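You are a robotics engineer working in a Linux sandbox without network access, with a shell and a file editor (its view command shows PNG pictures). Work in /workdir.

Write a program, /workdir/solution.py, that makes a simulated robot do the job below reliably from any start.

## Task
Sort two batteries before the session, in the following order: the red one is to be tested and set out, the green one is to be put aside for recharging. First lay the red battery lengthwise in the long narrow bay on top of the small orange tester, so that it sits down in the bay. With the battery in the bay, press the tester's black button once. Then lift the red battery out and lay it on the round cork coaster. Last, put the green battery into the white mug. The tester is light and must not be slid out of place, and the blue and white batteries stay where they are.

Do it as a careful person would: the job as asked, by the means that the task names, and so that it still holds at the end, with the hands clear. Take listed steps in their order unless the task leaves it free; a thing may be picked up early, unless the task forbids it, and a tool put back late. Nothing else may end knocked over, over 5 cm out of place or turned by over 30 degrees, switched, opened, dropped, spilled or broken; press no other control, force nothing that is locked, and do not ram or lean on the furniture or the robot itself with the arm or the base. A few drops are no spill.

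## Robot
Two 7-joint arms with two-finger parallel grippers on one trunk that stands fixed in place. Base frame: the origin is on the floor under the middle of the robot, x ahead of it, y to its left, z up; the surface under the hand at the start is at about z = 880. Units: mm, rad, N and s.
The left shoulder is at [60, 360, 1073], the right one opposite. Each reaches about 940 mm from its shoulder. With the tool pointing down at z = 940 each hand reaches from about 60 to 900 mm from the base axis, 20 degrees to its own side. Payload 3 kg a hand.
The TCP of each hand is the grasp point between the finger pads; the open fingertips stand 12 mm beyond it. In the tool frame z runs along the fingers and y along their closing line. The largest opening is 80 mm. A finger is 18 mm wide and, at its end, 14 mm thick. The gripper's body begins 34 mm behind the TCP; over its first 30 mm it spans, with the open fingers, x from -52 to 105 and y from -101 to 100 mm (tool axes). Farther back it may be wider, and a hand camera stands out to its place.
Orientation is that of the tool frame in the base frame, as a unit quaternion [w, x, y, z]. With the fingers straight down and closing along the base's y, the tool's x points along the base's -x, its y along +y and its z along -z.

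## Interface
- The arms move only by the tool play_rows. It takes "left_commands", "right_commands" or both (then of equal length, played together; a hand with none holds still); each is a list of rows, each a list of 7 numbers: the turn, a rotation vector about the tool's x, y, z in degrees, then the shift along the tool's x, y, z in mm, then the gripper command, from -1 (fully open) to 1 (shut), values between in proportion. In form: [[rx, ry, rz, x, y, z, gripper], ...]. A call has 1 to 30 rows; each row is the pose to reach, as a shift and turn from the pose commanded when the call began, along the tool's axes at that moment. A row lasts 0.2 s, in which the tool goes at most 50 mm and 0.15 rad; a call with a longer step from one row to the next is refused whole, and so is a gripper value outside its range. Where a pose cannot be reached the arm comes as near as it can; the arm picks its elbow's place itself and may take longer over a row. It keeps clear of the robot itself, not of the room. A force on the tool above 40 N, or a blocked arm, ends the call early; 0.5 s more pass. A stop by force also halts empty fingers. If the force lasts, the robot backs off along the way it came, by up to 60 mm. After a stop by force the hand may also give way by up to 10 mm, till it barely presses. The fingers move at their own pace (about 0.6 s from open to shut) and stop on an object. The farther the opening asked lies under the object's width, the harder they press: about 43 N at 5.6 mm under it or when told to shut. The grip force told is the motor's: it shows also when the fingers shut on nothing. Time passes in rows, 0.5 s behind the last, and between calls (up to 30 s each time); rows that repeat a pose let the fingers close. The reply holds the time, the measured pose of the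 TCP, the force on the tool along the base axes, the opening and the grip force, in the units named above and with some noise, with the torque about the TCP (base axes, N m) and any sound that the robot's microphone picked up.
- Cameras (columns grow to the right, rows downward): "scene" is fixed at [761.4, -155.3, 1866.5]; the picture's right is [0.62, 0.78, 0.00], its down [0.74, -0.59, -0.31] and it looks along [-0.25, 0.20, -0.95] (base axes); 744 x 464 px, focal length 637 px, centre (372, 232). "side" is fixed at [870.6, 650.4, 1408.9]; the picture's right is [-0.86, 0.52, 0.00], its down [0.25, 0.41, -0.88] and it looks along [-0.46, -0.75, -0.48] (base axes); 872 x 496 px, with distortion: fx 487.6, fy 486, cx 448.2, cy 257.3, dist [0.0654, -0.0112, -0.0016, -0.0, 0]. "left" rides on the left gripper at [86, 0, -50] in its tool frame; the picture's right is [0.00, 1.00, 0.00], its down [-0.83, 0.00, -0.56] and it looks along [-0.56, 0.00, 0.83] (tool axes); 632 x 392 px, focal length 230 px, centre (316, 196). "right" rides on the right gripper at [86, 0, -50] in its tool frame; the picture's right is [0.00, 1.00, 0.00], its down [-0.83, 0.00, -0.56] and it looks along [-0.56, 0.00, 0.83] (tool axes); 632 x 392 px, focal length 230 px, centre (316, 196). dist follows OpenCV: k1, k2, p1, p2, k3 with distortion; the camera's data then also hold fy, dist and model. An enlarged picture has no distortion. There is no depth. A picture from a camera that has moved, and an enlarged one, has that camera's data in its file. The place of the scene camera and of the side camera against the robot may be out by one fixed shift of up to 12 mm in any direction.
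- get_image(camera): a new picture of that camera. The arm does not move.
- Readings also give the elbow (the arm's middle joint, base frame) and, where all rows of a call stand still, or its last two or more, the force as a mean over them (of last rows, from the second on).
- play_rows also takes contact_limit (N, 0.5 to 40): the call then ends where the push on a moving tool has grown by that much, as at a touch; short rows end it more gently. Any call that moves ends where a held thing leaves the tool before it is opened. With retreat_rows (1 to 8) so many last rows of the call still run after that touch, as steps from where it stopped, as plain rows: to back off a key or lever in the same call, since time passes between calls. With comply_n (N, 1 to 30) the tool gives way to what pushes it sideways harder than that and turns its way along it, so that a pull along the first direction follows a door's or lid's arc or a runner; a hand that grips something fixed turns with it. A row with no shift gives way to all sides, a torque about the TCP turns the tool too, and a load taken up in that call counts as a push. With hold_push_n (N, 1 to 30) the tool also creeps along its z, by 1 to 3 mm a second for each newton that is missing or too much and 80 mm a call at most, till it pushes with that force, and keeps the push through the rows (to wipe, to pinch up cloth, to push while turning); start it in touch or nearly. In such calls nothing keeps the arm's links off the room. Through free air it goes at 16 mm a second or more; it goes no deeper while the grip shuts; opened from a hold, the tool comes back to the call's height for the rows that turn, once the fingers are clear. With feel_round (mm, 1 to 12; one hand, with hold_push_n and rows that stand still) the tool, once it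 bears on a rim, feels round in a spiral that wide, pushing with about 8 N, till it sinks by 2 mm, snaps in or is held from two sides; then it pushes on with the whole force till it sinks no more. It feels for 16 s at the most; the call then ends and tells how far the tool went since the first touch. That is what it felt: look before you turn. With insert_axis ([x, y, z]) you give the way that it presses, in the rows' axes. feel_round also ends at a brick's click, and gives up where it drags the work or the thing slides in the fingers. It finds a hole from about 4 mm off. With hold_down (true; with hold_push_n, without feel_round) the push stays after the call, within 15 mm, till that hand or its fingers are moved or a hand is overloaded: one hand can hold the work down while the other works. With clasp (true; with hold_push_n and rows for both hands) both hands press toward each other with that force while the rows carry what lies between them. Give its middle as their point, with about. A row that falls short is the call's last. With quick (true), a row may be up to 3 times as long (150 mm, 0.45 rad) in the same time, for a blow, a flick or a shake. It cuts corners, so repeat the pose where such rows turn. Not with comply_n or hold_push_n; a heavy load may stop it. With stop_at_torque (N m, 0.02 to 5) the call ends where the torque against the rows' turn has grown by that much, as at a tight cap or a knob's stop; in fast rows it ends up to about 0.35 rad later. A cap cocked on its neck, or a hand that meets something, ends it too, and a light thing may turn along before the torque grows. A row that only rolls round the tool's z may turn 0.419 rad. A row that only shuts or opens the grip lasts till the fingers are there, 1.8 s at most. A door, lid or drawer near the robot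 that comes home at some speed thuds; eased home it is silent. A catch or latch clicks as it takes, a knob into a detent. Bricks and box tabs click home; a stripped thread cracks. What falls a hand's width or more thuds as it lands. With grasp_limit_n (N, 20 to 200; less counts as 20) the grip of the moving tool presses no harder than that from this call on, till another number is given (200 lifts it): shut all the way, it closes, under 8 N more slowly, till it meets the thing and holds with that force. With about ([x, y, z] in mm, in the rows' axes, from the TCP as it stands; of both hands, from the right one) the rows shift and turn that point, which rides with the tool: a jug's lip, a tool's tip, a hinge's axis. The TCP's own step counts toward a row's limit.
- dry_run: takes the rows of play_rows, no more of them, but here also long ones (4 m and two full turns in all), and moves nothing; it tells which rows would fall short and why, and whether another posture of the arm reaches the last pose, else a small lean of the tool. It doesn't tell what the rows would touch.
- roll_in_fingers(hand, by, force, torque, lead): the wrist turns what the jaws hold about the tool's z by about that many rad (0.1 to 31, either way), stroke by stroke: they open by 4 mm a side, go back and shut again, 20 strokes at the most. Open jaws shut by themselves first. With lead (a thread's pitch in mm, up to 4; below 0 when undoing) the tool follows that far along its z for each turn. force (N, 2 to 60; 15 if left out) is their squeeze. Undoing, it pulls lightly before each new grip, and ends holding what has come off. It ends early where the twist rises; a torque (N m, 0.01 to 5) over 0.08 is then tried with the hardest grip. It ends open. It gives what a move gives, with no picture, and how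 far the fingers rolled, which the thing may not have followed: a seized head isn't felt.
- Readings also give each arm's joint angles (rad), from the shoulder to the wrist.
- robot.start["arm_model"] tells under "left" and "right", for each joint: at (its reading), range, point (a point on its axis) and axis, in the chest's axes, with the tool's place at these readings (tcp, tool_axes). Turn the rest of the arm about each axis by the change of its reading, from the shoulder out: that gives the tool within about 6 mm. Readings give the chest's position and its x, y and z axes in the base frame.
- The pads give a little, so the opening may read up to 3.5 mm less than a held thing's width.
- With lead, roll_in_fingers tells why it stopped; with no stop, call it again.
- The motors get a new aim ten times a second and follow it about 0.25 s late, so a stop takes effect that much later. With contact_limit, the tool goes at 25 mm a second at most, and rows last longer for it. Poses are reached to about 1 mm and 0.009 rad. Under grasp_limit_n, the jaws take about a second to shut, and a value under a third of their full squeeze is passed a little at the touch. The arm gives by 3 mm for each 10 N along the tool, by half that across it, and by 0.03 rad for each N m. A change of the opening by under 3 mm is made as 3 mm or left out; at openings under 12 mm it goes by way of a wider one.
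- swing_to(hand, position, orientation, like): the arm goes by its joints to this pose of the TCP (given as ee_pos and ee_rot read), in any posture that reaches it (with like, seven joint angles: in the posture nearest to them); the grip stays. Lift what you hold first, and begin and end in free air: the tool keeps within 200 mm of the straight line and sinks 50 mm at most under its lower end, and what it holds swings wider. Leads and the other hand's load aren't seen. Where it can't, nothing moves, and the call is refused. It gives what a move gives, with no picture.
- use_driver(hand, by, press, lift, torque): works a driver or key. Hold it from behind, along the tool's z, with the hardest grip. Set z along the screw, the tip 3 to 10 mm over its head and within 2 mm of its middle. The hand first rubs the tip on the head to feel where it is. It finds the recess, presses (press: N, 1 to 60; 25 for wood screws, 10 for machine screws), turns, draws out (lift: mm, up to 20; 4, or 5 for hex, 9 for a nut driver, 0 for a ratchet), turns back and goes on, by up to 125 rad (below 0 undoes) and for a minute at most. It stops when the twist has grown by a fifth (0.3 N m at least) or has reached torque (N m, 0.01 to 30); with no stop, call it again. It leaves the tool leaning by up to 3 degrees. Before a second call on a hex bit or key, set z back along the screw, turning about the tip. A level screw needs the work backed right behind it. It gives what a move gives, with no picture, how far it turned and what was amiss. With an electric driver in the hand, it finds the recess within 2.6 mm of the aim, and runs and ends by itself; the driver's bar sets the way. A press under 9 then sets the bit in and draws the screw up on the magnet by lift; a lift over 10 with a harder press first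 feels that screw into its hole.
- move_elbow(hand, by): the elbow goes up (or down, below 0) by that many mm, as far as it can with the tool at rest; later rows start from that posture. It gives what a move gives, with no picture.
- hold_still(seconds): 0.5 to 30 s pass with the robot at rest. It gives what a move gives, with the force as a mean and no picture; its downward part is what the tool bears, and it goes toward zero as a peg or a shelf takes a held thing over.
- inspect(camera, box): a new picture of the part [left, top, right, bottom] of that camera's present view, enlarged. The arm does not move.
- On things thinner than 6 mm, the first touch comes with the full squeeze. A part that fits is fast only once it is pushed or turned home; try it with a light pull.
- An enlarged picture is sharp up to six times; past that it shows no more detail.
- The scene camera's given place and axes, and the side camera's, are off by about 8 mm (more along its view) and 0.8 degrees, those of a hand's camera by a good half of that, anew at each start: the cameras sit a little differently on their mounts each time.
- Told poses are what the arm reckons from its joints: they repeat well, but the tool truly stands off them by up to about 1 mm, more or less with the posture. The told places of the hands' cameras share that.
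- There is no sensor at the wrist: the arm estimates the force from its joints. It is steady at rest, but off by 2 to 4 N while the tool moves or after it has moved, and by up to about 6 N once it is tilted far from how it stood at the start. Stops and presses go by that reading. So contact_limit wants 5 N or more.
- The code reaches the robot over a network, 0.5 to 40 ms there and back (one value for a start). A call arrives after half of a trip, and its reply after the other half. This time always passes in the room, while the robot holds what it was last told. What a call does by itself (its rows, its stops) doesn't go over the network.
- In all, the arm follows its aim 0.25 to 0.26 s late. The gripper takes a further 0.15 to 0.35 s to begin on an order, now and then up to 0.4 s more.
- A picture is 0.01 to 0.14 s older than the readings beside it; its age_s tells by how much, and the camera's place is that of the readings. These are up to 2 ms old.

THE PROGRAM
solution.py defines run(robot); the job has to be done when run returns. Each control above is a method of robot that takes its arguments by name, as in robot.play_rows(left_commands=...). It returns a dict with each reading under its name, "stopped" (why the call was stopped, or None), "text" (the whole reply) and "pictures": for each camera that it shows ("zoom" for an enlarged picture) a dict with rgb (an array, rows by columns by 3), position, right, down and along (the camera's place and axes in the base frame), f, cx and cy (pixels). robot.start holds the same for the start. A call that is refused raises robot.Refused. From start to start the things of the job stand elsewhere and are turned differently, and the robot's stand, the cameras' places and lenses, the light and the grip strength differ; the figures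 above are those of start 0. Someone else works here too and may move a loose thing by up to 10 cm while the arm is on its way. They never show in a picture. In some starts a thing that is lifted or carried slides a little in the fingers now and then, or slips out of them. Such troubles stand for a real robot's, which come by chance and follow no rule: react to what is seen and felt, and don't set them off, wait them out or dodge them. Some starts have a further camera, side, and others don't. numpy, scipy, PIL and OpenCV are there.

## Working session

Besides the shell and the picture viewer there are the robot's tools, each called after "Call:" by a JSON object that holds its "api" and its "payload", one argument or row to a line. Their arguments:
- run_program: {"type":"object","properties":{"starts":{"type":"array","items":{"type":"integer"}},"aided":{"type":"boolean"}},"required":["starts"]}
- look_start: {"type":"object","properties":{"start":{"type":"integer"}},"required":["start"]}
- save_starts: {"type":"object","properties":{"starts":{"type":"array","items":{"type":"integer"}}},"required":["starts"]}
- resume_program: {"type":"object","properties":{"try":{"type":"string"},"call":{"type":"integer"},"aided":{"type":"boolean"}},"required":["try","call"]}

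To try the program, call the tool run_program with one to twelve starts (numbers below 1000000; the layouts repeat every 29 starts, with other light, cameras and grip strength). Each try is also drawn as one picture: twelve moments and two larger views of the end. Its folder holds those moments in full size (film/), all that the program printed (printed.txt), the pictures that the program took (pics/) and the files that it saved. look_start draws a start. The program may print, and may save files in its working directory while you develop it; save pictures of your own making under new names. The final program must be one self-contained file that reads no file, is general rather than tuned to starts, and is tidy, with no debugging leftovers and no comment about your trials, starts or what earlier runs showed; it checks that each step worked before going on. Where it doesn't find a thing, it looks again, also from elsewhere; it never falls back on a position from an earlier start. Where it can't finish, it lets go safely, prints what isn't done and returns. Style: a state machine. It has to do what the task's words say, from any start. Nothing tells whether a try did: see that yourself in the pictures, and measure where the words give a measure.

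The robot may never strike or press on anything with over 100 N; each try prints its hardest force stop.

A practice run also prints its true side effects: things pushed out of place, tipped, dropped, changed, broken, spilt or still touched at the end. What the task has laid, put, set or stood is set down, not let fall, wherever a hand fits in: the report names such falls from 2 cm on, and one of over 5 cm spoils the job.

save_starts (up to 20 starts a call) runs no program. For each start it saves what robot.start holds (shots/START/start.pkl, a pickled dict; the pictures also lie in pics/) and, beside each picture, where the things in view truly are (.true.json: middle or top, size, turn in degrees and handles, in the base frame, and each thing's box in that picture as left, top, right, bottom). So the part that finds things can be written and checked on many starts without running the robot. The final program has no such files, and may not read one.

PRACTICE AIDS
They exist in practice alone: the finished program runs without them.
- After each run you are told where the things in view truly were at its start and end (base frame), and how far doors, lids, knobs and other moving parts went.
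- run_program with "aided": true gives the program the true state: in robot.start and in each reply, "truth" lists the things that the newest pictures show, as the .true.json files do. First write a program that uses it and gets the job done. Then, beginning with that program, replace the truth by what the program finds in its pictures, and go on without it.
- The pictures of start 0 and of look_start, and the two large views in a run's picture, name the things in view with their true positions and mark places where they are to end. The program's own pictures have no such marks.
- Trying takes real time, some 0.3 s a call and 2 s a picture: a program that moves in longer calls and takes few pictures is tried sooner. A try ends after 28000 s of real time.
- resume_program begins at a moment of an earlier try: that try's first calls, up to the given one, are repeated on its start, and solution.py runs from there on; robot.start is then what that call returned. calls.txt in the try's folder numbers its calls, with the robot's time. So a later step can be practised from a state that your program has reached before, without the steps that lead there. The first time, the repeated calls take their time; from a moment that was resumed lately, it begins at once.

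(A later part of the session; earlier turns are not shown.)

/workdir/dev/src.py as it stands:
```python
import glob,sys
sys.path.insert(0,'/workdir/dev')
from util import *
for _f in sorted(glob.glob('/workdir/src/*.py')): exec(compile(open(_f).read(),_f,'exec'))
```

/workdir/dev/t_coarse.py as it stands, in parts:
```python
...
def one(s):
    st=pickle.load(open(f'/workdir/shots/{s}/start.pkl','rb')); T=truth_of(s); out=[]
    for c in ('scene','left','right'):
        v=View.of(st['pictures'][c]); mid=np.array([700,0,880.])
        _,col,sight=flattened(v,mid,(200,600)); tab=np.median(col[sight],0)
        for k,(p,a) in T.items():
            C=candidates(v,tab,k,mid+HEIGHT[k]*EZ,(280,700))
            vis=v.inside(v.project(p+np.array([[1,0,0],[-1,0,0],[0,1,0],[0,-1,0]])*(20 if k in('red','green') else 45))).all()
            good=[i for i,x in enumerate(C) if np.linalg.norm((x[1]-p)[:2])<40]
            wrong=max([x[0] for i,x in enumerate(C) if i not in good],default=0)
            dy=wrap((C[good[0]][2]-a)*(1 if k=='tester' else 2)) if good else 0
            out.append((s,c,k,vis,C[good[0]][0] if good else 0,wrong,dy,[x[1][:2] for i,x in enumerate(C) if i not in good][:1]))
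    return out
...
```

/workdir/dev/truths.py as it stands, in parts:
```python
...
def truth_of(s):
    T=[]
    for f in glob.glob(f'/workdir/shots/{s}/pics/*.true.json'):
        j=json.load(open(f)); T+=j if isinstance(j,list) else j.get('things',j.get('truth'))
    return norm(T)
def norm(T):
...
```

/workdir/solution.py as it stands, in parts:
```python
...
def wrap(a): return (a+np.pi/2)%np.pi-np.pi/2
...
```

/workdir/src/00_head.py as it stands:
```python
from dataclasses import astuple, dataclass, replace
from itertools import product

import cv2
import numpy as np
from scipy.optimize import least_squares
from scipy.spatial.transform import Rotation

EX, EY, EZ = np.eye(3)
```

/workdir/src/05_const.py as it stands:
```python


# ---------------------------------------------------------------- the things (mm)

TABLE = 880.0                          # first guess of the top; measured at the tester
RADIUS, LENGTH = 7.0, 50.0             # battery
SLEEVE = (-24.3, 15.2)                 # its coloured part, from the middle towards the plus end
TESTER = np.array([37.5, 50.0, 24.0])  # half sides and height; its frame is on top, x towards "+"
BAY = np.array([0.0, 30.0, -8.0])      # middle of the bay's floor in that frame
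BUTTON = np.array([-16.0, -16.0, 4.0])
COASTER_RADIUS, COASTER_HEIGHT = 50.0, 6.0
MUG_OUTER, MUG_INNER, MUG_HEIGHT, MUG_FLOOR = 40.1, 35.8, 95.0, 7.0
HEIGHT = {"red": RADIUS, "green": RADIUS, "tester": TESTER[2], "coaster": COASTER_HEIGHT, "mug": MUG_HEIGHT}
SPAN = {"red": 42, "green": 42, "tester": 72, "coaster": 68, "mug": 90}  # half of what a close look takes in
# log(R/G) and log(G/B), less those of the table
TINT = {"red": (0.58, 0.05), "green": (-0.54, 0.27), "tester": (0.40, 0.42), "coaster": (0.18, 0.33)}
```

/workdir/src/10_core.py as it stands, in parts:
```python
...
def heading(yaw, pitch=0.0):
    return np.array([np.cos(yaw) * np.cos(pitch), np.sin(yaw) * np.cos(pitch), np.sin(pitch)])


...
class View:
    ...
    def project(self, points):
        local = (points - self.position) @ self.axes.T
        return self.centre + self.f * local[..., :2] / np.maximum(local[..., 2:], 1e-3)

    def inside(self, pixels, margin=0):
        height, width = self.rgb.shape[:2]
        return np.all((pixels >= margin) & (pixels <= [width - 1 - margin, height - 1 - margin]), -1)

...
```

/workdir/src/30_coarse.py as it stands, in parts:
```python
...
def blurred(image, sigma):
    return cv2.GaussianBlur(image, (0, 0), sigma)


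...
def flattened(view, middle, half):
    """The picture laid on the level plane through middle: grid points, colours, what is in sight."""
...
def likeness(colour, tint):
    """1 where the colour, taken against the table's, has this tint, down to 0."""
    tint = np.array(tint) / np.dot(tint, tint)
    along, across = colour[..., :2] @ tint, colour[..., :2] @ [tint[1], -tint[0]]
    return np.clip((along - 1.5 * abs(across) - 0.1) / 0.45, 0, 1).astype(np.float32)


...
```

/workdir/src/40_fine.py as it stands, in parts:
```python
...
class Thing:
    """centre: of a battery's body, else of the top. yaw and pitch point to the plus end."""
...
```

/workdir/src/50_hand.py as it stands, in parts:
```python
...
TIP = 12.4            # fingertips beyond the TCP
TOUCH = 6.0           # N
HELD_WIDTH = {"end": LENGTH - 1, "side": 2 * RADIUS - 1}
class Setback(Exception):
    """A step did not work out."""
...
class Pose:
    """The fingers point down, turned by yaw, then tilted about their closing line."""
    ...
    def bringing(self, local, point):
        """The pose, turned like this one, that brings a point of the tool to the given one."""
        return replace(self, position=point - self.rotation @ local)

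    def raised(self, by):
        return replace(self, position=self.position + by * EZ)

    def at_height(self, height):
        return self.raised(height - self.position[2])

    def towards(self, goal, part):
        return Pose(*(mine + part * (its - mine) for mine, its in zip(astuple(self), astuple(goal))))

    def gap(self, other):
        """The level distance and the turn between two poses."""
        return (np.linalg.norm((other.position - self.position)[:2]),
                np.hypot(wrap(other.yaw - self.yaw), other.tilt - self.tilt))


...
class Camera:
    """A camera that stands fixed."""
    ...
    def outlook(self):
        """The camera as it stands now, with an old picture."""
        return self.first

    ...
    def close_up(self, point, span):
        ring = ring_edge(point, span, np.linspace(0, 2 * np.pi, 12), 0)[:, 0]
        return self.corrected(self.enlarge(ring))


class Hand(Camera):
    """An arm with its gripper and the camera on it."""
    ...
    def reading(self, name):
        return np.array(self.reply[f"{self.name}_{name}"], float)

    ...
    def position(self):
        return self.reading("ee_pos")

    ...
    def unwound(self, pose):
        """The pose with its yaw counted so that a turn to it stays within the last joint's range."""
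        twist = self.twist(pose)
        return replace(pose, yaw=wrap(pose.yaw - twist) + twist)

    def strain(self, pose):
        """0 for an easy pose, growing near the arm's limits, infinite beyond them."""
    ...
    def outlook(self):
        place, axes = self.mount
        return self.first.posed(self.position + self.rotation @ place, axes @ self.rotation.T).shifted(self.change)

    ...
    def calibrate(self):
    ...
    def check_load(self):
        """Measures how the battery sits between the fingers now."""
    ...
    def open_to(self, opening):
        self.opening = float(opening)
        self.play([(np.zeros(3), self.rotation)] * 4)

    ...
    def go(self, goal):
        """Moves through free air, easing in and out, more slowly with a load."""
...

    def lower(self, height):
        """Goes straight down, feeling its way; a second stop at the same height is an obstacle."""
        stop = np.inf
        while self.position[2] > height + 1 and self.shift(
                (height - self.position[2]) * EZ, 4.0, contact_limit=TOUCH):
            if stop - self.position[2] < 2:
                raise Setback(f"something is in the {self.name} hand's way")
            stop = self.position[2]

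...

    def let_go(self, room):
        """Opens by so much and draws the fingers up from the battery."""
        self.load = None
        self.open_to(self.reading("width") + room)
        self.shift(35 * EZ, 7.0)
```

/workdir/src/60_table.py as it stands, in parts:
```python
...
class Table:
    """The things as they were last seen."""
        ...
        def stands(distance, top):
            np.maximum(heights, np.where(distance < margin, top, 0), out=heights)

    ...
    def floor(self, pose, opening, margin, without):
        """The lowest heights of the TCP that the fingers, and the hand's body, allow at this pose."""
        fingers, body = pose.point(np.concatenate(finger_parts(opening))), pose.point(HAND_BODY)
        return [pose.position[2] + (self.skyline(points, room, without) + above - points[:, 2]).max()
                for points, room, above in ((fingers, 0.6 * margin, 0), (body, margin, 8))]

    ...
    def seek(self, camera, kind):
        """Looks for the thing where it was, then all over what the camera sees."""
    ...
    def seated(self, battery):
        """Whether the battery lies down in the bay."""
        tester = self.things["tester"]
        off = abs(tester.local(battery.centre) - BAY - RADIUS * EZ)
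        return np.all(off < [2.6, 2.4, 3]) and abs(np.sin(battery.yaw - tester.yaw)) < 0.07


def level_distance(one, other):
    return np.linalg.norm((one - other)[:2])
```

```bash
cd /workdir && python - <<'E'
s=open('/workdir/src/50_hand.py').read()
a=s.index("    def lower(self"); b=s.index("    def let_go(")
s=s[:a]+'''    def align(self, goal):
        """Takes out what is left of the level error, at the present height."""
        for _ in range(3):
            distance, swing = self.pose.gap(goal)
            if distance > 0.45 or swing > 0.012:
                self.go(goal.at_height(self.position[2]))

    def lower(self, height):
        """Feels its way straight down and tells whether it got there; a stop counts once it repeats."""
        stop = np.inf
        while self.position[2] > height + 1.5 and self.shift(
                (height - self.position[2]) * EZ, 4.0, contact_limit=TOUCH):
            if stop - self.position[2] < 2:
                return self.position[2] < height + 3
            stop = self.position[2]
        return True

    def touch_down(self, goal):
        """Comes down gently on what is expected at this pose; tells how much higher it was met."""
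        height = goal.position[2]
        if self.lower(height + 8):
            self.align(goal)
            self.shift((height - 7 - self.position[2]) * EZ, 1.2, contact_limit=TOUCH)
        return self.position[2] - height

'''+s[b:]
open('/workdir/src/50_hand.py','w').write(s)
E
cat > src/70_plan.py <<'E'


# ---------------------------------------------------------------- choosing how to take and where to put

HOVER = 38.0       # over a thing, for the last look at it
DEPTH = 9.0        # of a battery's middle beyond the TCP, in a full grip
MUG_DEPTH = 24.0   # of the fingertips under the rim; deeper, the fingers are too wide
DETOUR = 14.0      # the cost of laying a battery aside to take it anew
ROUND = np.radians(np.arange(0, 360, 15))
TILTS = (0.0, 0.15, -0.15, 0.3, -0.3, 0.42, -0.42)
# For each grip: the hand's yaw against the battery's, the openings, and the shifts off its middle.
GRIPS = {"end": ((np.pi / 2, -np.pi / 2), (66, 58), (0, 3, -3)),
         "side": ((0.0, np.pi), (32, 22), (0, 6, -6, 16, -16))}


@dataclass
class Plan:
    cost: float
    hand: Hand
    pose: Pose
    opening: float = 0.0
    grip: str = ""
    by_touch: bool = False  # the fingertips have to stand on what the battery lies in


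class Planner:
    """Weighs poses by reach, room and the way there; what failed before counts against its like."""

    def __init__(self, table, hands):
        self.table, self.hands = table, hands
        self.failed = []

    def effort(self, hand, pose):
        high = pose.at_height(max(pose.position[2] + HOVER, self.table.height + 80))
        distance, swing = hand.pose.gap(pose)
        cost = max(hand.strain(pose), hand.strain(high)) + 7 * abs(pose.tilt) + distance / 400
        cost += 0.25 * abs(hand.unwound(pose).yaw - hand.pose.yaw) - 2 * (distance < 30 and swing < 0.12)
        for plan in self.failed:
            distance, swing = plan.pose.gap(pose)
            cost += 3 * (plan.hand is hand and distance < 20 and swing < 0.14)
        return cost

    def cheapest(self, plans, fitted):
        """The best plan, counting the room beside the hand; fitted gives it as the margin allows, or None."""
        options = [(plan.cost + cost, plan, margin) for plan in plans for margin, cost in MARGINS]
        for cost, plan, margin in sorted(options, key=lambda option: option[0]):
            plan = fitted(plan, margin) if cost < np.inf else None
            if plan:
                return replace(plan, cost=cost)
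        return None

    def taking(self, battery, goal):
        """How to take the battery so that it can be brought to the goal."""
        plans = []
        for hand, (grip, (turns, openings, shifts)) in product(self.hands, GRIPS.items()):
            for against in turns:
                load = Thing(battery.kind, DEPTH * EZ, np.pi + against)
                onward = self.placing(hand, load, grip, goal, from_here=False)
                for tilt, shift in product(TILTS, shifts):
                    pose = Pose(battery.centre, battery.yaw + against, tilt)
                    pose = pose.bringing(DEPTH * EZ, battery.centre + shift * heading(pose.yaw))
                    cost = self.effort(hand, pose) + abs(shift) / 3
                    cost += min(onward.cost, DETOUR) if onward and abs(shift) < 10 else DETOUR
                    for opening, by_touch in product(openings, (False, True)[:1 + (grip == "end")]):
                        extra = 1.5 * (opening < openings[0]) + 6 * by_touch
                        plans.append(Plan(cost + extra, hand, pose, opening, grip, by_touch))

        def fitted(plan, margin):
            fingers, body = self.table.floor(plan.pose, plan.opening, margin, [battery.kind])
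            height = fingers if plan.by_touch else max(fingers + 2.5, plan.pose.position[2])
            if height < body or height - plan.pose.position[2] > (6.0 if plan.by_touch else 2.6):
                return None
            return replace(plan, pose=plan.pose.at_height(height))

        return self.cheapest(plans, fitted)

    def placing(self, hand, load, grip, goal, from_here=True):
        """How to bring the load to the goal: the tester, the coaster, the mug or a free spot."""
        if {"tester": "end", "mug": "side"}.get(goal.kind, grip) != grip:
            return None
        yaws, costs = ROUND, np.zeros(len(ROUND))
        local, point = load.centre, goal.centre + RADIUS * EZ
        tilts = TILTS if grip == "end" else [np.clip(-np.arctan(load.axis[2] / load.axis[0]), -0.42, 0.42)]
        if goal.kind == "tester":  # best with the plus end at the bay's mark
            yaws, costs = goal.yaw + load.yaw + np.array([np.pi, 0]), [0, 2]
            point = goal.point(BAY + RADIUS * EZ)
        elif goal.kind == "mug":
            local, point, tilts = np.array([0.4 * load.centre[0], 0, TIP]), goal.centre - MUG_DEPTH * EZ, TILTS[:5]
        plans = []
        for (yaw, cost), tilt in product(zip(yaws, costs), tilts):
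            pose = Pose(point, yaw, tilt).bringing(local, point)
            cost += self.effort(hand, pose) if from_here else hand.strain(pose.raised(HOVER)) + 7 * abs(tilt)
            plans.append(Plan(cost, hand, pose, HELD_WIDTH[grip] + 10, grip))

        def fitted(plan, margin):
            fingers, body = self.table.floor(plan.pose, plan.opening, margin, [load.kind])
            height = plan.pose.position[2]
            if goal.kind == "mug":
                return plan if height > body else None
            if fingers > height + (10 if goal.kind == "tester" else 2) or max(height, fingers) < body:
                return None
            return replace(plan, pose=plan.pose.at_height(max(height, fingers)))

        return self.cheapest(plans, fitted)

    def pressing(self):
        tester = self.table.things["tester"]
        point = tester.point(BUTTON) + TIP * EZ
        poses = [Pose(point, tester.yaw + yaw) for yaw in ROUND[::3]]
        plans = [Plan(self.effort(hand, pose), hand, pose) for hand, pose in product(self.hands, poses)]
        return self.cheapest(plans, lambda plan, margin: plan if max(
            self.table.floor(plan.pose, 0, margin, ["tester"])) < point[2] - 6 else None)

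    def looking(self, point, distance):
        """A pose from which a hand's camera looks nearly straight down on the point."""
        plans = []
        for hand, yaw in product(self.hands, ROUND):
            pose = Pose(point, yaw, 0.3).bringing(hand.mount[0], point + distance * (EZ - 0.06 * heading(yaw)))
            plans.append(Plan(self.effort(hand, pose), hand, pose, hand.opening))
        return self.cheapest(plans, lambda plan, margin: plan if max(
            self.table.floor(plan.pose, plan.opening, 3 * margin, [])) < plan.pose.position[2] - 15 else None)

    def free_spots(self, held):
        """Bare places between the things, which are sure to be on the table, the roomiest first."""
        things = self.table.things
        spots = np.array([one.centre + part * (other.centre - one.centre)
                          for one, other in combinations(things.values(), 2) for part in np.linspace(0, 1, 15)])
        spots[:, 2] = self.table.height
        room = np.min([np.linalg.norm((spots - thing.centre)[:, :2], axis=1) - ROOM[kind]
                       for kind, thing in things.items() if kind != held], 0)
        worth = np.minimum(room, 60) - np.linalg.norm((spots - things[held].centre)[:, :2], axis=1) / 20
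        return [Thing("spot", spots[index]) for index in np.argsort(-worth) if room[index] > 0]
E
sed -i 's/from itertools import product/from itertools import combinations, product/' src/00_head.py
python - <<'E'
s=open('/workdir/src/05_const.py').read()
s=s.replace("# log(R/G)",'ROOM = {"red": 70, "green": 70, "tester": 110, "coaster": 100, "mug": 170}  # kept when laying aside\n# log(R/G)')
open('/workdir/src/05_const.py','w').write(s)
E
cat > src/80_job.py <<'E'


# ---------------------------------------------------------------- the state machine

STEPS = ("lay the red battery in the tester's bay", "press the tester's button",
         "lay the red battery on the coaster", "put the green battery into the mug")
NAMES = {"red": "red battery", "green": "green battery"}
MOST_VISITS = 9


class Job:
    """Each state is a method that returns the next one; a Setback leads to after_setback."""

    def __init__(self, robot):
        self.hands = [Hand(robot, "left"), Hand(robot, "right")]
        self.scene = Camera(robot, "scene")
        self.table = Table()
        self.things = self.table.things
        self.planner = Planner(self.table, self.hands)
        self.plan = None
        self.done = 0  # how many of the STEPS hold
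        self.surveys = 0

    # ---- moving and looking

    @property
    def holder(self):
        return next((hand for hand in self.hands if hand.load), None)

    @property
    def errand(self):
        """The battery whose turn it is, and where it has to go."""
        return (("red", "tester"), ("red", "tester"), ("red", "coaster"), ("green", "mug"))[min(self.done, 3)]

    def safe_height(self, hand, pose):
        if "mug" not in self.things:
            return self.table.height + MUG_HEIGHT + 60
        held = [hand.load.kind] if hand.load else []
        return max(self.table.height + 80, *np.add(self.table.floor(pose, hand.opening, 60, held), [32, 12]))

    def move(self, hand, goal):
        """Up, across and, feeling its way, down again."""
        start, goal = hand.pose, hand.unwound(goal)
        distance, swing = start.gap(goal)
        height = max(start.position[2], goal.position[2])
        if distance > 15 or swing > 0.25:
            heights = [self.safe_height(hand, start.towards(goal, part)) for part in np.linspace(0, 1, 11)]
            if start.position[2] < max(heights) - 5:
                hand.go(start.at_height(max(heights)))
            height = max(*heights[5:], goal.position[2])
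            if height < max(heights) - 5:
                hand.go(start.towards(goal, 0.5).at_height(max(heights)))
        hand.go(goal.at_height(height))
        if not hand.lower(goal.position[2]):
            raise Setback(f"something is in the {hand.name} hand's way")

    def park(self, hand):
        if np.linalg.norm(hand.position - hand.rest.position) > 20:
            self.move(hand, hand.rest)

    def travel(self, hand, goal):
        """Moves one hand, with the other out of its way."""
        self.park(self.hands[hand is self.hands[0]])
        self.move(hand, goal)

    def nearest_hands(self, kind):
        if kind not in self.things:
            return self.hands
        return sorted(self.hands, key=lambda hand: np.linalg.norm(hand.position - self.things[kind].centre))

    def look_down_on(self, point, distance):
        plan = self.planner.looking(point, distance)
        if plan:
            self.travel(plan.hand, plan.pose)

    def find(self, kind):
        """Looks from where the hands are, then where the scene camera hints, then from other places."""
        def seen():
            return any(self.table.seek(hand, kind) for hand in self.nearest_hands(kind))

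        if seen():
            return self.things[kind]
        if self.table.seek(self.scene, kind):
            self.look_down_on(self.things[kind].centre, 240)
            if seen():
                return self.things[kind]
        for (x, y, yaw), hand in product(((520, 150, 0), (640, 380, 0), (660, 200, -1.2), (420, 330, 0)), self.hands):
            self.travel(hand, Pose(np.array([x, hand.side * y, self.table.height + 300]), hand.side * yaw, 0.2))
            if self.table.seek(hand, kind):
                return self.things[kind]
        raise Setback(f"the {NAMES.get(kind, kind)} is not to be found")

    def mind_mug(self, point):
        """The mug is tall and may have been moved: a hand that is high enough looks where it stands."""
        mug = self.things["mug"]
        if level_distance(mug.centre, point) < 330:
            any(self.table.seek(hand, "mug") for hand in self.nearest_hands("mug")
                if hand.position[2] > mug.centre[2] + 90)

    def approach(self, planning, look):
        """Brings a hand over the planned pose, and follows the aim until a look from there bears it out."""
        for attempt in range(7):
            self.plan = plan = planning()
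            if not plan:
                raise Setback("there is no room or reach for the hand")
            hand = plan.hand
            distance, swing = hand.pose.gap(plan.pose)
            if not hand.load and plan.opening != hand.opening:
                hand.open_to(plan.opening)
            if attempt and distance < 4 and swing < 0.1 and hand.position[2] < plan.pose.position[2] + 2 * HOVER:
                hand.align(plan.pose)
                return plan
            self.travel(hand, plan.pose.raised(HOVER + MUG_DEPTH * (hand.grip == "side" and bool(hand.load))))
            look()
        raise Setback("the aim does not settle")

    def carry_to(self, kind):
        """Brings the load over the tester, the coaster or the mug."""
        hand = self.holder

        def look():
            self.find(kind)
            hand.check_load()

        if kind != "mug":
            self.mind_mug(self.things[kind].centre)
        return self.approach(lambda: self.planner.placing(hand, hand.load, hand.grip, self.things[kind]), look)

    def release(self, hand, room):
        load = hand.load
        way = hand.rotation @ load.axis
        self.things[load.kind] = Thing(load.kind, hand.pose.point(load.centre), np.arctan2(way[1], way[0]))
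        hand.let_go(room)

    def is_bare(self, spot):
        """Whether a hand's camera sees nothing but the table round the spot."""
        for hand in self.hands:
            if hand.outlook().inside(hand.outlook().project(spot.centre), 20):
                _, colour, sight = flattened(hand.close_up(spot.centre, 70), spot.centre, (44, 44))
                rough = np.linalg.norm(np.gradient(blurred(colour[..., 2], 0.8)), axis=0)
                tinted = np.linalg.norm((colour - hand.table_colour)[..., :2], axis=-1)
                if sight.mean() > 0.6:
                    return ((rough > 0.07) | (tinted > 0.2))[sight].mean() < 0.02
        return True

    # ---- states

    def survey(self):
        for hand in self.hands:
            place = np.array([540 + 40 * (self.surveys % 3), hand.side * 230, TABLE + 330 - 50 * (self.surveys % 3)])
            hand.go(Pose(place))
        self.surveys += 1
        for hand in self.hands:
            hand.calibrate()
        self.table.height = self.find("tester").centre[2] - TESTER[2]
        for kind in ("mug", "coaster", "green", "red"):
            self.find(kind)
        self.look_down_on(self.things["tester"].centre, 200)
        self.table.height = self.find("tester").centre[2] - TESTER[2]
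        for kind, thing in self.things.items():
            thing.centre[2] = self.table.height + HEIGHT[kind]
        return self.take

    def take(self):
        kind, goal = self.errand
        in_bay = self.table.seated(self.things[kind])

        def look():
            if in_bay:  # its walls hide the battery's sides, and tell its place better
                tester = self.find("tester")
                self.things[kind].centre = tester.point(BAY + RADIUS * EZ)
                self.things[kind].yaw = tester.yaw + np.pi * (self.things[kind].axis @ tester.axis < 0)
            else:
                self.find(kind)

        look()
        self.mind_mug(self.things[kind].centre)
        plan = self.approach(lambda: self.planner.taking(self.things[kind], self.things[goal]), look)
        hand, battery = plan.hand, self.things[kind]
        if plan.by_touch:
            if hand.touch_down(plan.pose) > 3:
                raise Setback("the fingers do not get down beside the battery")
            hand.shift(0.6 * EZ, 1)
        elif not hand.lower(plan.pose.position[2]):
            raise Setback("the fingers do not get down beside the battery")
        hand.open_to(0)
        if abs(hand.reading("width") - HELD_WIDTH[plan.grip]) > 2.5:
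            hand.open_to(plan.opening)
            raise Setback(f"the fingers did not close on the {kind} battery")
        centre, axis = (battery.centre - hand.position) @ hand.rotation, battery.axis @ hand.rotation
        quarter = np.round(np.arctan2(axis[1], axis[0]) / (np.pi / 2)) * np.pi / 2
        hand.grip, hand.load = plan.grip, Thing(kind, centre * [1, 0, 1], quarter, np.arcsin(axis[2]))
        hand.shift(HOVER * EZ, 5)
        hand.check_load()
        if abs(hand.load.centre[0]) > 11 or not self.planner.placing(hand, hand.load, hand.grip, self.things[goal]):
            return self.lay_aside
        return {"tester": self.seat, "coaster": self.lay_on_coaster, "mug": self.put_into_mug}[goal]

    def lay_aside(self):
        """Sets the battery down on a free place, to take it anew."""
        hand = self.holder
        tried = []
        for spot in self.planner.free_spots(hand.load.kind):
            if len(tried) > 4 or any(level_distance(spot.centre, other.centre) < 40 for other in tried):
                continue
            self.plan = plan = self.planner.placing(hand, hand.load, hand.grip, spot)
            if plan:
                tried.append(spot)
                self.travel(hand, plan.pose.raised(2 * HOVER))
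                if self.is_bare(spot):
                    hand.touch_down(plan.pose)
                    self.release(hand, 12)
                    return self.take
        raise Setback("there is no free place on the table")

    def seat(self):
        plan = self.carry_to("tester")
        hand = plan.hand
        if not -3 < hand.touch_down(plan.pose) < 2.2:
            raise Setback("the red battery does not go down into the bay")
        hand.shift(0.6 * EZ, 1)
        self.release(hand, 9)
        return self.check_seat

    def check_seat(self):
        self.look_down_on(self.things["tester"].point(BAY), 170)
        self.find("tester")
        self.done = int(self.table.seated(self.find("red")))
        return self.press if self.done else self.take

    def press(self):
        self.mind_mug(self.things["tester"].centre)
        plan = self.approach(self.planner.pressing, lambda: self.find("tester"))
        hand, top = plan.hand, plan.pose.position[2]
        if not hand.lower(top + 4):
            raise Setback("the fingers do not get down to the button")
        for way in (top - 3.5 - hand.position[2], -1.5, -1.5):
            stopped = hand.shift(way * EZ, 1.0)
            if "click" in str(hand.reply.get("heard")):
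                self.done = 2
            if self.done == 2 or stopped:
                break
        if hand.position[2] > top - 3.5:  # held up at the end of the button's way
            self.done = 2
        hand.shift(HOVER * EZ, 6)
        if self.done < 2:
            raise Setback("the button was missed")
        return self.take

    def lay_on_coaster(self):
        plan = self.carry_to("coaster")
        if abs(plan.hand.touch_down(plan.pose)) > 6.5:
            raise Setback("the red battery does not come down on the coaster")
        self.release(plan.hand, 12)
        return self.check_coaster

    def red_is_on_coaster(self):
        return level_distance(self.find("coaster").centre, self.find("red").centre) < COASTER_RADIUS - LENGTH / 2

    def check_coaster(self):
        self.look_down_on(self.things["coaster"].centre, 190)
        self.done = 3 if self.red_is_on_coaster() else 2
        return self.check_mug if self.done == 3 and self.green_may_be_in_mug() else self.take

    def green_may_be_in_mug(self):
        return level_distance(self.things["green"].centre, self.things["mug"].centre) < MUG_OUTER

    def put_into_mug(self):
        plan = self.carry_to("mug")
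        hand = plan.hand
        if not hand.lower(plan.pose.position[2]):
            raise Setback("the green battery does not go down into the mug")
        self.release(hand, 6)
        return self.check_mug

    def check_mug(self):
        self.look_down_on(self.things["mug"].centre, 170)
        before = self.things["mug"].centre
        if level_distance(self.find("mug").centre, before) > 12:
            return self.check_mug
        hand, top = self.nearest_hands("mug")[0], self.things["mug"].centre
        points, colour, sight = flattened(hand.close_up(top, 50), top, (MUG_INNER, MUG_INNER))
        within = sight & (np.linalg.norm(points - top, axis=-1) < MUG_INNER - 1)
        if likeness(colour - hand.table_colour, TINT["green"])[within].sum() * CELL ** 2 < 40:
            return self.take
        self.done = 4
        return self.finish

    def finish(self):
        for hand in self.hands:
            self.park(hand)
        if self.red_is_on_coaster():
            return None
        self.done = 2
        return self.take

    def after_setback(self, state):
        """Gets the hands clear of the things, and picks the state that starts the step over."""
        self.planner.failed += [self.plan] if self.plan else []
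        self.plan = None
        for hand in self.hands:
            if hand.position[2] < self.table.height + 120:
                hand.shift(HOVER * EZ, 6)
        if self.holder:
            return self.lay_aside
        if state in (self.survey, self.finish, self.check_seat, self.check_coaster, self.check_mug):
            return state
        if state == self.press:
            return self.check_seat if self.done < 2 else self.take
        return self.check_mug if state == self.put_into_mug else self.look_again

    def look_again(self):
        kind = self.errand[0]
        self.look_down_on(self.things[kind].centre, 260)
        self.find(kind)
        return self.take

    def give_up(self):
        """Sets down what is held and takes the hands away."""
        for action in (self.lay_aside, self.set_down_here):
            with suppress(Setback):
                if self.holder:
                    action()
        for hand in self.hands:
            with suppress(Setback):
                self.park(hand)

    def set_down_here(self):
        hand = self.holder
        hand.touch_down(hand.pose.at_height(self.table.height + TIP + 3))
        self.release(hand, 12)

    def run(self):
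        state, visits = self.survey, Counter()
        while state and visits[state, self.done] < MOST_VISITS:
            visits[state, self.done] += 1
            try:
                state = state()
            except Setback as setback:
                print(f"{state.__name__}: {setback}")
                with suppress(Setback):
                    state = self.after_setback(state)
        if state:
            self.give_up()
        print("Not done: " + "; ".join(STEPS[self.done:]) if self.done < len(STEPS) else "All done.")


def run(robot):
    Job(robot).run()
E
python - <<'E'
s=open('/workdir/src/00_head.py').read()
s='"""Tests the red battery, lays it on the coaster, and puts the green battery into the mug."""\n\nfrom collections import Counter\nfrom contextlib import suppress\n'+s
open('/workdir/src/00_head.py','w').write(s)
E
cat > dev/trace.py <<'E'


# ======== dev harness (not part of the final program)
import functools, pickle, time, traceback
_LOG = open("trace.txt", "w"); _V = []
def _r(x):
    if isinstance(x, Thing): return f"{x.kind}{np.round(x.centre,1).tolist()} yaw{np.degrees(x.yaw):.1f} p{np.degrees(x.pitch):.1f} q{x.quality:.2f}" + (f" h{np.round(np.degrees(x.handles)).astype(int).tolist()}" if x.handles else "")
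    if isinstance(x, Pose): return f"{np.round(x.position,1).tolist()} yaw{np.degrees(x.yaw):.0f} t{x.tilt:.2f}"
    if isinstance(x, Plan): return f"plan({x.hand.name} {_r(x.pose)} {x.grip} o{x.opening} touch={x.by_touch} c{x.cost:.1f})"
    if isinstance(x, Camera): return x.name
    if isinstance(x, (np.ndarray, float)): return str(np.round(x, 2).tolist())
    if isinstance(x, View): return "view"
    if isinstance(x, (str, bool, int, np.bool_)) or x is None: return str(x)
    return getattr(x, "__name__", "")
def _log(*a): print(*a, file=_LOG, flush=True)
def _wrap(cls, name, extra=None, pre=False):
    f = getattr(cls, name)
    @functools.wraps(f)
    def g(self, *a, **k):
        if pre: _log("==", name, f"t={self.hands[0].reply['time_s']}/{self.hands[1].reply['time_s']} cpu={time.process_time():.0f}")
        try: r = f(self, *a, **k)
        except Setback as e:
            if pre: _log("!! SETBACK", name, e)
            raise
        if not pre and k.get("from_here", True): _log("  ", name, _r(self), *map(_r, a), "->", _r(r), extra(self) if extra else "")
        return r
    setattr(cls, name, g)
def _h(h): return f"@{_r(h.pose)} F{h.reading('contact_force').tolist()} w{h.reading('width')} {h.reply['stopped'] or ''} {h.reply.get('heard','')}"
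for _n in ("go", "shift", "open_to"): _wrap(Hand, _n, _h)
_wrap(Hand, "touch_down"); _wrap(Hand, "check_load", lambda h: _r(h.load)); _wrap(Hand, "calibrate", lambda h: _r(h.change * [1, 1, 1, 57, 57, 57]))
_wrap(Table, "sight"); _wrap(Table, "seated"); _wrap(Job, "is_bare")
for _n in ("taking", "placing", "pressing"): _wrap(Planner, _n)
for _n in ("survey take lay_aside seat check_seat press lay_on_coaster check_coaster put_into_mug check_mug finish look_again give_up").split(): _wrap(Job, _n, pre=True)
def _fit(f):
    def g(view, guess, *a):
        r = f(view, guess, *a); _log("      fit", len(_V), _r(r))
        _V.append((f.__name__, view.rgb.astype(np.uint8), view.position, view.axes, view.f, view.centre, view.hidden, vars(guess), vars(r), a)); return r
    return g
for _k in FIT: FIT[_k] = _fit(FIT[_k])
_fm = fit_mount
def fit_mount(*a):
    r = _fm(*a); _log("      mount quality", round(r[1], 2)); return r
_fs = fit_sleeve
def fit_sleeve(view, guess, spread, *a):
    return _fit(_fs)(view, guess, spread, *a) if a else _fs(view, guess, spread)
def run(robot):
    try: Job(robot).run()
    except Exception: _log(traceback.format_exc()); raise
    finally: _log("cpu", time.process_time()); pickle.dump(_V, open("views.pkl", "wb"))
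E
cat > build.sh <<'E'
#!/bin/bash
cd /workdir; cat src/*.py > solution.py; [ "$1" = dev ] && cat dev/trace.py >> solution.py; python -m py_compile solution.py && wc -l solution.py; rm -rf __pycache__
E
chmod +x build.sh; ./build.sh dev
cat > dev/t_plan.py <<'E'
from src import *
from truths import *
import time
exec(open('/workdir/dev/trace.py').read().split('def _log')[0].replace('_LOG = open("trace.txt", "w");','').replace(' _V = []','_V=[]'))
class Rb: pass
for s in range(29):
    rb=Rb(); rb.start=pickle.load(open(f'/workdir/shots/{s}/start.pkl','rb')); J=Job(rb); T=truth_of(s)
    for k,(p,a) in T.items(): J.things[k]=Thing(k,np.r_[p[:2],880+HEIGHT[k]],a if k!='mug' else 0,handles=(a-.13,a,a+.13) if k=='mug' else ())
    t=time.time(); th=J.things
    a=J.planner.taking(th['red'],th['tester']); th['red']=Thing('red',th['tester'].point(BAY+RADIUS*EZ),0.)
    p=J.planner.pressing(); b=J.planner.taking(th['red'],th['coaster']); th['red']=Thing('red',th['coaster'].centre+7*EZ,0.); c=J.planner.taking(th['green'],th['mug'])
    f=lambda x: x and f"{x.hand.name[0]} {x.grip} y{np.degrees(wrap(x.pose.yaw)):.0f} t{x.pose.tilt} z{x.pose.position[2]:.0f} o{x.opening} {'T' if x.by_touch else ''} c{x.cost:.1f}"
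    print(s,f(a),'|',p.hand.name[0],round(p.cost,1),'|',f(b),'|',f(c),'|',len(J.planner.free_spots('green')),round(time.time()-t,1))
E
cd dev && python t_plan.py
```

```text
1354 solution.py
0 l end y93 t0.0 z896 o66  c5.3 | r 0.4 | l end y-90 t0.0 z916 o66 T c7.1 | r side y51 t0.0 z896 o32  c0.6 | 28 0.4
1 l end y156 t0.0 z896 o66  c2.4 | l 0.4 | l end y-90 t0.0 z916 o66 T c6.8 | r side y53 t0.0 z896 o32  c1.4 | 34 0.4
2 l end y-3 t0.0 z896 o66  c0.2 | r 0.6 | l end y-90 t0.0 z916 o66 T c6.9 | r side y69 t0.0 z896 o32  c0.3 | 57 0.4
3 r end y-43 t0.0 z896 o66  c4.7 | r 0.7 | l end y-90 t0.0 z916 o66 T c7.0 | r side y85 t0.0 z896 o32  c0.4 | 31 0.4
4 l end y-178 t0.0 z896 o66  c1.2 | l 0.3 | l end y-90 t0.0 z916 o66 T c6.6 | r side y-51 t0.0 z896 o32  c0.5 | 55 0.4
5 l end y-29 t0.0 z896 o66  c0.4 | r 0.5 | l end y-90 t0.0 z916 o66 T c6.8 | r side y102 t0.0 z896 o32  c0.7 | 26 0.6
6 l end y-85 t0.0 z896 o66  c0.8 | r 0.4 | l end y-90 t0.0 z916 o66 T c7.0 | r side y25 t0.0 z896 o32  c0.6 | 52 0.4
7 l end y161 t0.0 z896 o66  c1.7 | l 0.5 | l end y-90 t0.0 z916 o66 T c6.9 | r side y-71 t0.0 z896 o32  c0.7 | 40 0.4
8 l end y-163 t0.0 z896 o66  c1.3 | l 0.5 | l end y-90 t0.0 z916 o66 T c6.8 | r side y14 t0.0 z896 o32  c0.2 | 48 0.4
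9 l end y-23 t0.0 z896 o66  c0.5 | r 0.6 | l end y-90 t0.0 z916 o66 T c7.1 | r side y68 t0.0 z896 o32  c0.9 | 20 0.4
10 l end y40 t0.0 z896 o66  c0.9 | r 0.6 | l end y-90 t0.0 z916 o66 T c7.1 | r side y-19 t0.0 z896 o32  c0.9 | 24 0.4
11 r end y-10 t0.0 z896 o66  c0.9 | r 0.6 | l end y-90 t0.0 z916 o66 T c7.0 | r side y61 t0.0 z896 o32  c0.8 | 6 0.5
12 l end y-18 t-0.15 z896 o66  c2.6 | l 0.6 | l end y-90 t0.0 z916 o66 T c6.9 | r side y-45 t0.0 z896 o32  c0.5 | 30 0.6
13 l end y76 t0.0 z896 o66  c0.9 | r 0.6 | l end y-90 t0.0 z916 o66 T c7.1 | r side y57 t0.0 z896 o32  c0.3 | 49 0.4
14 l end y46 t0.0 z896 o66  c0.6 | r 0.6 | l end y-90 t0.0 z916 o66 T c7.1 | r end y14 t-0.15 z896 o66  c17.5 | 32 0.7
15 l end y-8 t0.0 z896 o66  c0.3 | l 0.5 | l end y-90 t0.0 z916 o66 T c6.8 | r side y-4 t0.0 z896 o32  c0.3 | 22 0.4
16 l end y-12 t0.0 z896 o66  c0.4 | r 0.5 | l end y-90 t0.0 z916 o66 T c6.8 | r side y-28 t0.0 z896 o32  c0.5 | 28 0.6
17 r end y117 t0.0 z896 o66  c1.3 | l 0.5 | l end y-90 t0.0 z916 o66 T c7.8 | r side y10 t0.0 z896 o32  c0.2 | 40 0.4
18 l end y-160 t0.0 z896 o66  c1.3 | r 0.6 | l end y-90 t0.0 z916 o66 T c7.0 | r side y72 t0.0 z896 o32  c0.5 | 44 0.4
19 l end y-46 t0.0 z896 o66  c2.6 | r 0.5 | l end y-90 t0.0 z916 o66 T c7.1 | r side y70 t0.0 z896 o32  c0.6 | 58 0.4
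20 l end y-161 t0.0 z896 o66  c1.0 | l 0.6 | l end y-90 t0.0 z916 o66 T c6.9 | r side y-1 t0.0 z896 o32  c0.3 | 47 0.4
21 l end y-16 t0.0 z896 o66  c0.7 | r 0.6 | l end y-90 t0.0 z916 o66 T c6.9 | None | 32 1.3
22 l end y-109 t0.0 z896 o66  c1.0 | r 0.9 | l end y-90 t0.0 z916 o66 T c7.1 | r side y67 t-0.3 z897 o32  c3.7 | 39 0.4
23 l end y-146 t0.0 z896 o66  c1.1 | r 0.5 | l end y-90 t0.0 z916 o66 T c7.0 | r side y-32 t0.0 z896 o32  c0.3 | 59 0.4
24 l end y-58 t0.0 z896 o66  c2.7 | r 0.6 | l end y-90 t0.0 z916 o66 T c7.0 | r side y35 t0.0 z896 o32  c0.4 | 53 0.4
25 l end y-66 t-0.3 z897 o66  c8.6 | l 0.7 | l end y-90 t0.0 z916 o66 T c7.0 | r side y0 t0.0 z896 o32  c-1.9 | 46 0.4
26 l end y-98 t0.0 z896 o66  c0.9 | l 0.6 | l end y-90 t0.0 z916 o66 T c8.0 | r side y-37 t0.42 z897 o32  c8.1 | 25 0.5
27 l end y25 t0.0 z896 o66  c1.6 | r 0.6 | l end y-90 t0.0 z916 o66 T c7.0 | r side y98 t0.0 z896 o32  c0.8 | 20 0.4
28 r end y-43 t0.0 z896 o66  c1.3 | l 0.5 | l end y-90 t0.0 z916 o66 T c6.8 | r side y54 t0.0 z896 o32  c0.6 | 57 0.6
```

```bash
cd /workdir
wc -l src/*
```

```text
   15 src/00_head.py
   17 src/05_const.py
  138 src/10_core.py
   46 src/20_fingers.py
   85 src/30_coarse.py
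  157 src/40_fine.py
  258 src/50_hand.py
  108 src/60_table.py
  132 src/70_plan.py
  349 src/80_job.py
 1305 total
```

Call:
{"api": "run_program", "payload": {
  "starts": [1]
}}

```text
start 1: the program ran to its end; ended at 205 s after 152 calls; force stops 0; side effects: none; picture: runs/007_start1/film.png
truly, at the start (base frame, mm): rechargeable battery middle [749.0, 31.0, 887.0], turned 156.0 degrees; battery tester's bay top [630.0, 148.0, 896.0], turned -90.0 degrees; battery test button middle [614.0, 102.0, 906.0], slid to -0.0 (shut 0.0, open 2.0); coaster middle [705.0, 260.0, 883.0], turned -163.0 degrees; rechargeable battery middle [526.0, -266.0, 887.0], turned -37.0 degrees; mug middle [693.0, -300.0, 927.0], turned 50.0 degrees; recorder power switch middle [840.0, -256.0, 923.0], slid to 0.0 (shut 0.0, open 12.0); recorder's grey button middle [853.0, -187.0, 920.0], slid to -0.0 (shut 0.0, open 2.0); recorder's red button middle [858.0, -142.0, 920.0], slid to -0.0 (shut 0.0, open 2.0); battery tester middle [630.0, 118.0, 892.0], turned -90.0 degrees; memory card middle [829.0, -356.0, 902.0], turned -76.0 degrees; desk recorder middle [904.0, -203.0, 899.0], turned -96.0 degrees
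truly, at the end (base frame, mm): rechargeable battery middle [705.0, 259.0, 893.0], turned -90.0 degrees; battery tester's bay top [630.0, 148.0, 896.0], turned -90.0 degrees; battery test button middle [614.0, 102.0, 906.0], slid to -0.0 (shut 0.0, open 2.0); coaster middle [705.0, 260.0, 883.0], turned -163.0 degrees; rechargeable battery middle [682.0, -313.0, 894.0], turned -30.0 degrees; mug middle [693.0, -300.0, 927.0], turned 50.0 degrees; crumpled lyric sheet middle [799.0, 370.0, 902.0], turned 0.0 degrees; battery tester middle [630.0, 118.0, 892.0], turned -90.0 degrees; tempo knob middle [838.0, 43.0, 917.0], turned to -0.0 degrees (shut 0.0, open 270.0); metronome middle [850.0, 40.0, 895.0], turned -83.0 degrees; drumstick middle [1000.0, 430.0, 887.0], turned -2.0 degrees; metronome switch middle [836.0, -8.0, 915.0], slid to 0.0 (shut 0.0, open 12.0); drumstick middle [1000.0, 480.0, 887.0], turned 3.0 degrees; battery charger middle [1050.0, 180.0, 894.0], turned -81.0 degrees; rechargeable battery middle [1023.0, -1.0, 893.0], turned -98.0 degrees
truly, parts that move: battery test button slides from 0 (shut) to 2 (open) mm: -0 at the start, -0 to 2 on the way, -0 at the end; recorder power switch slides from 0 (shut) to 12 (open) mm: 0 at the start, 0 to 0 on the way, 0 at the end; recorder's grey button slides from 0 (shut) to 2 (open) mm: -0 at the start, -0 to -0 on the way, -0 at the end; recorder's red button slides from 0 (shut) to 2 (open) mm: -0 at the start, -0 to -0 on the way, -0 at the end; tempo knob turns from 0 (shut) to 270 (open) degrees: -0 at the start, -0 to -0 on the way, -0 at the end; metronome switch slides from 0 (shut) to 12 (open) mm: 0 at the start, 0 to 0 on the way, 0 at the end
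All done.
```

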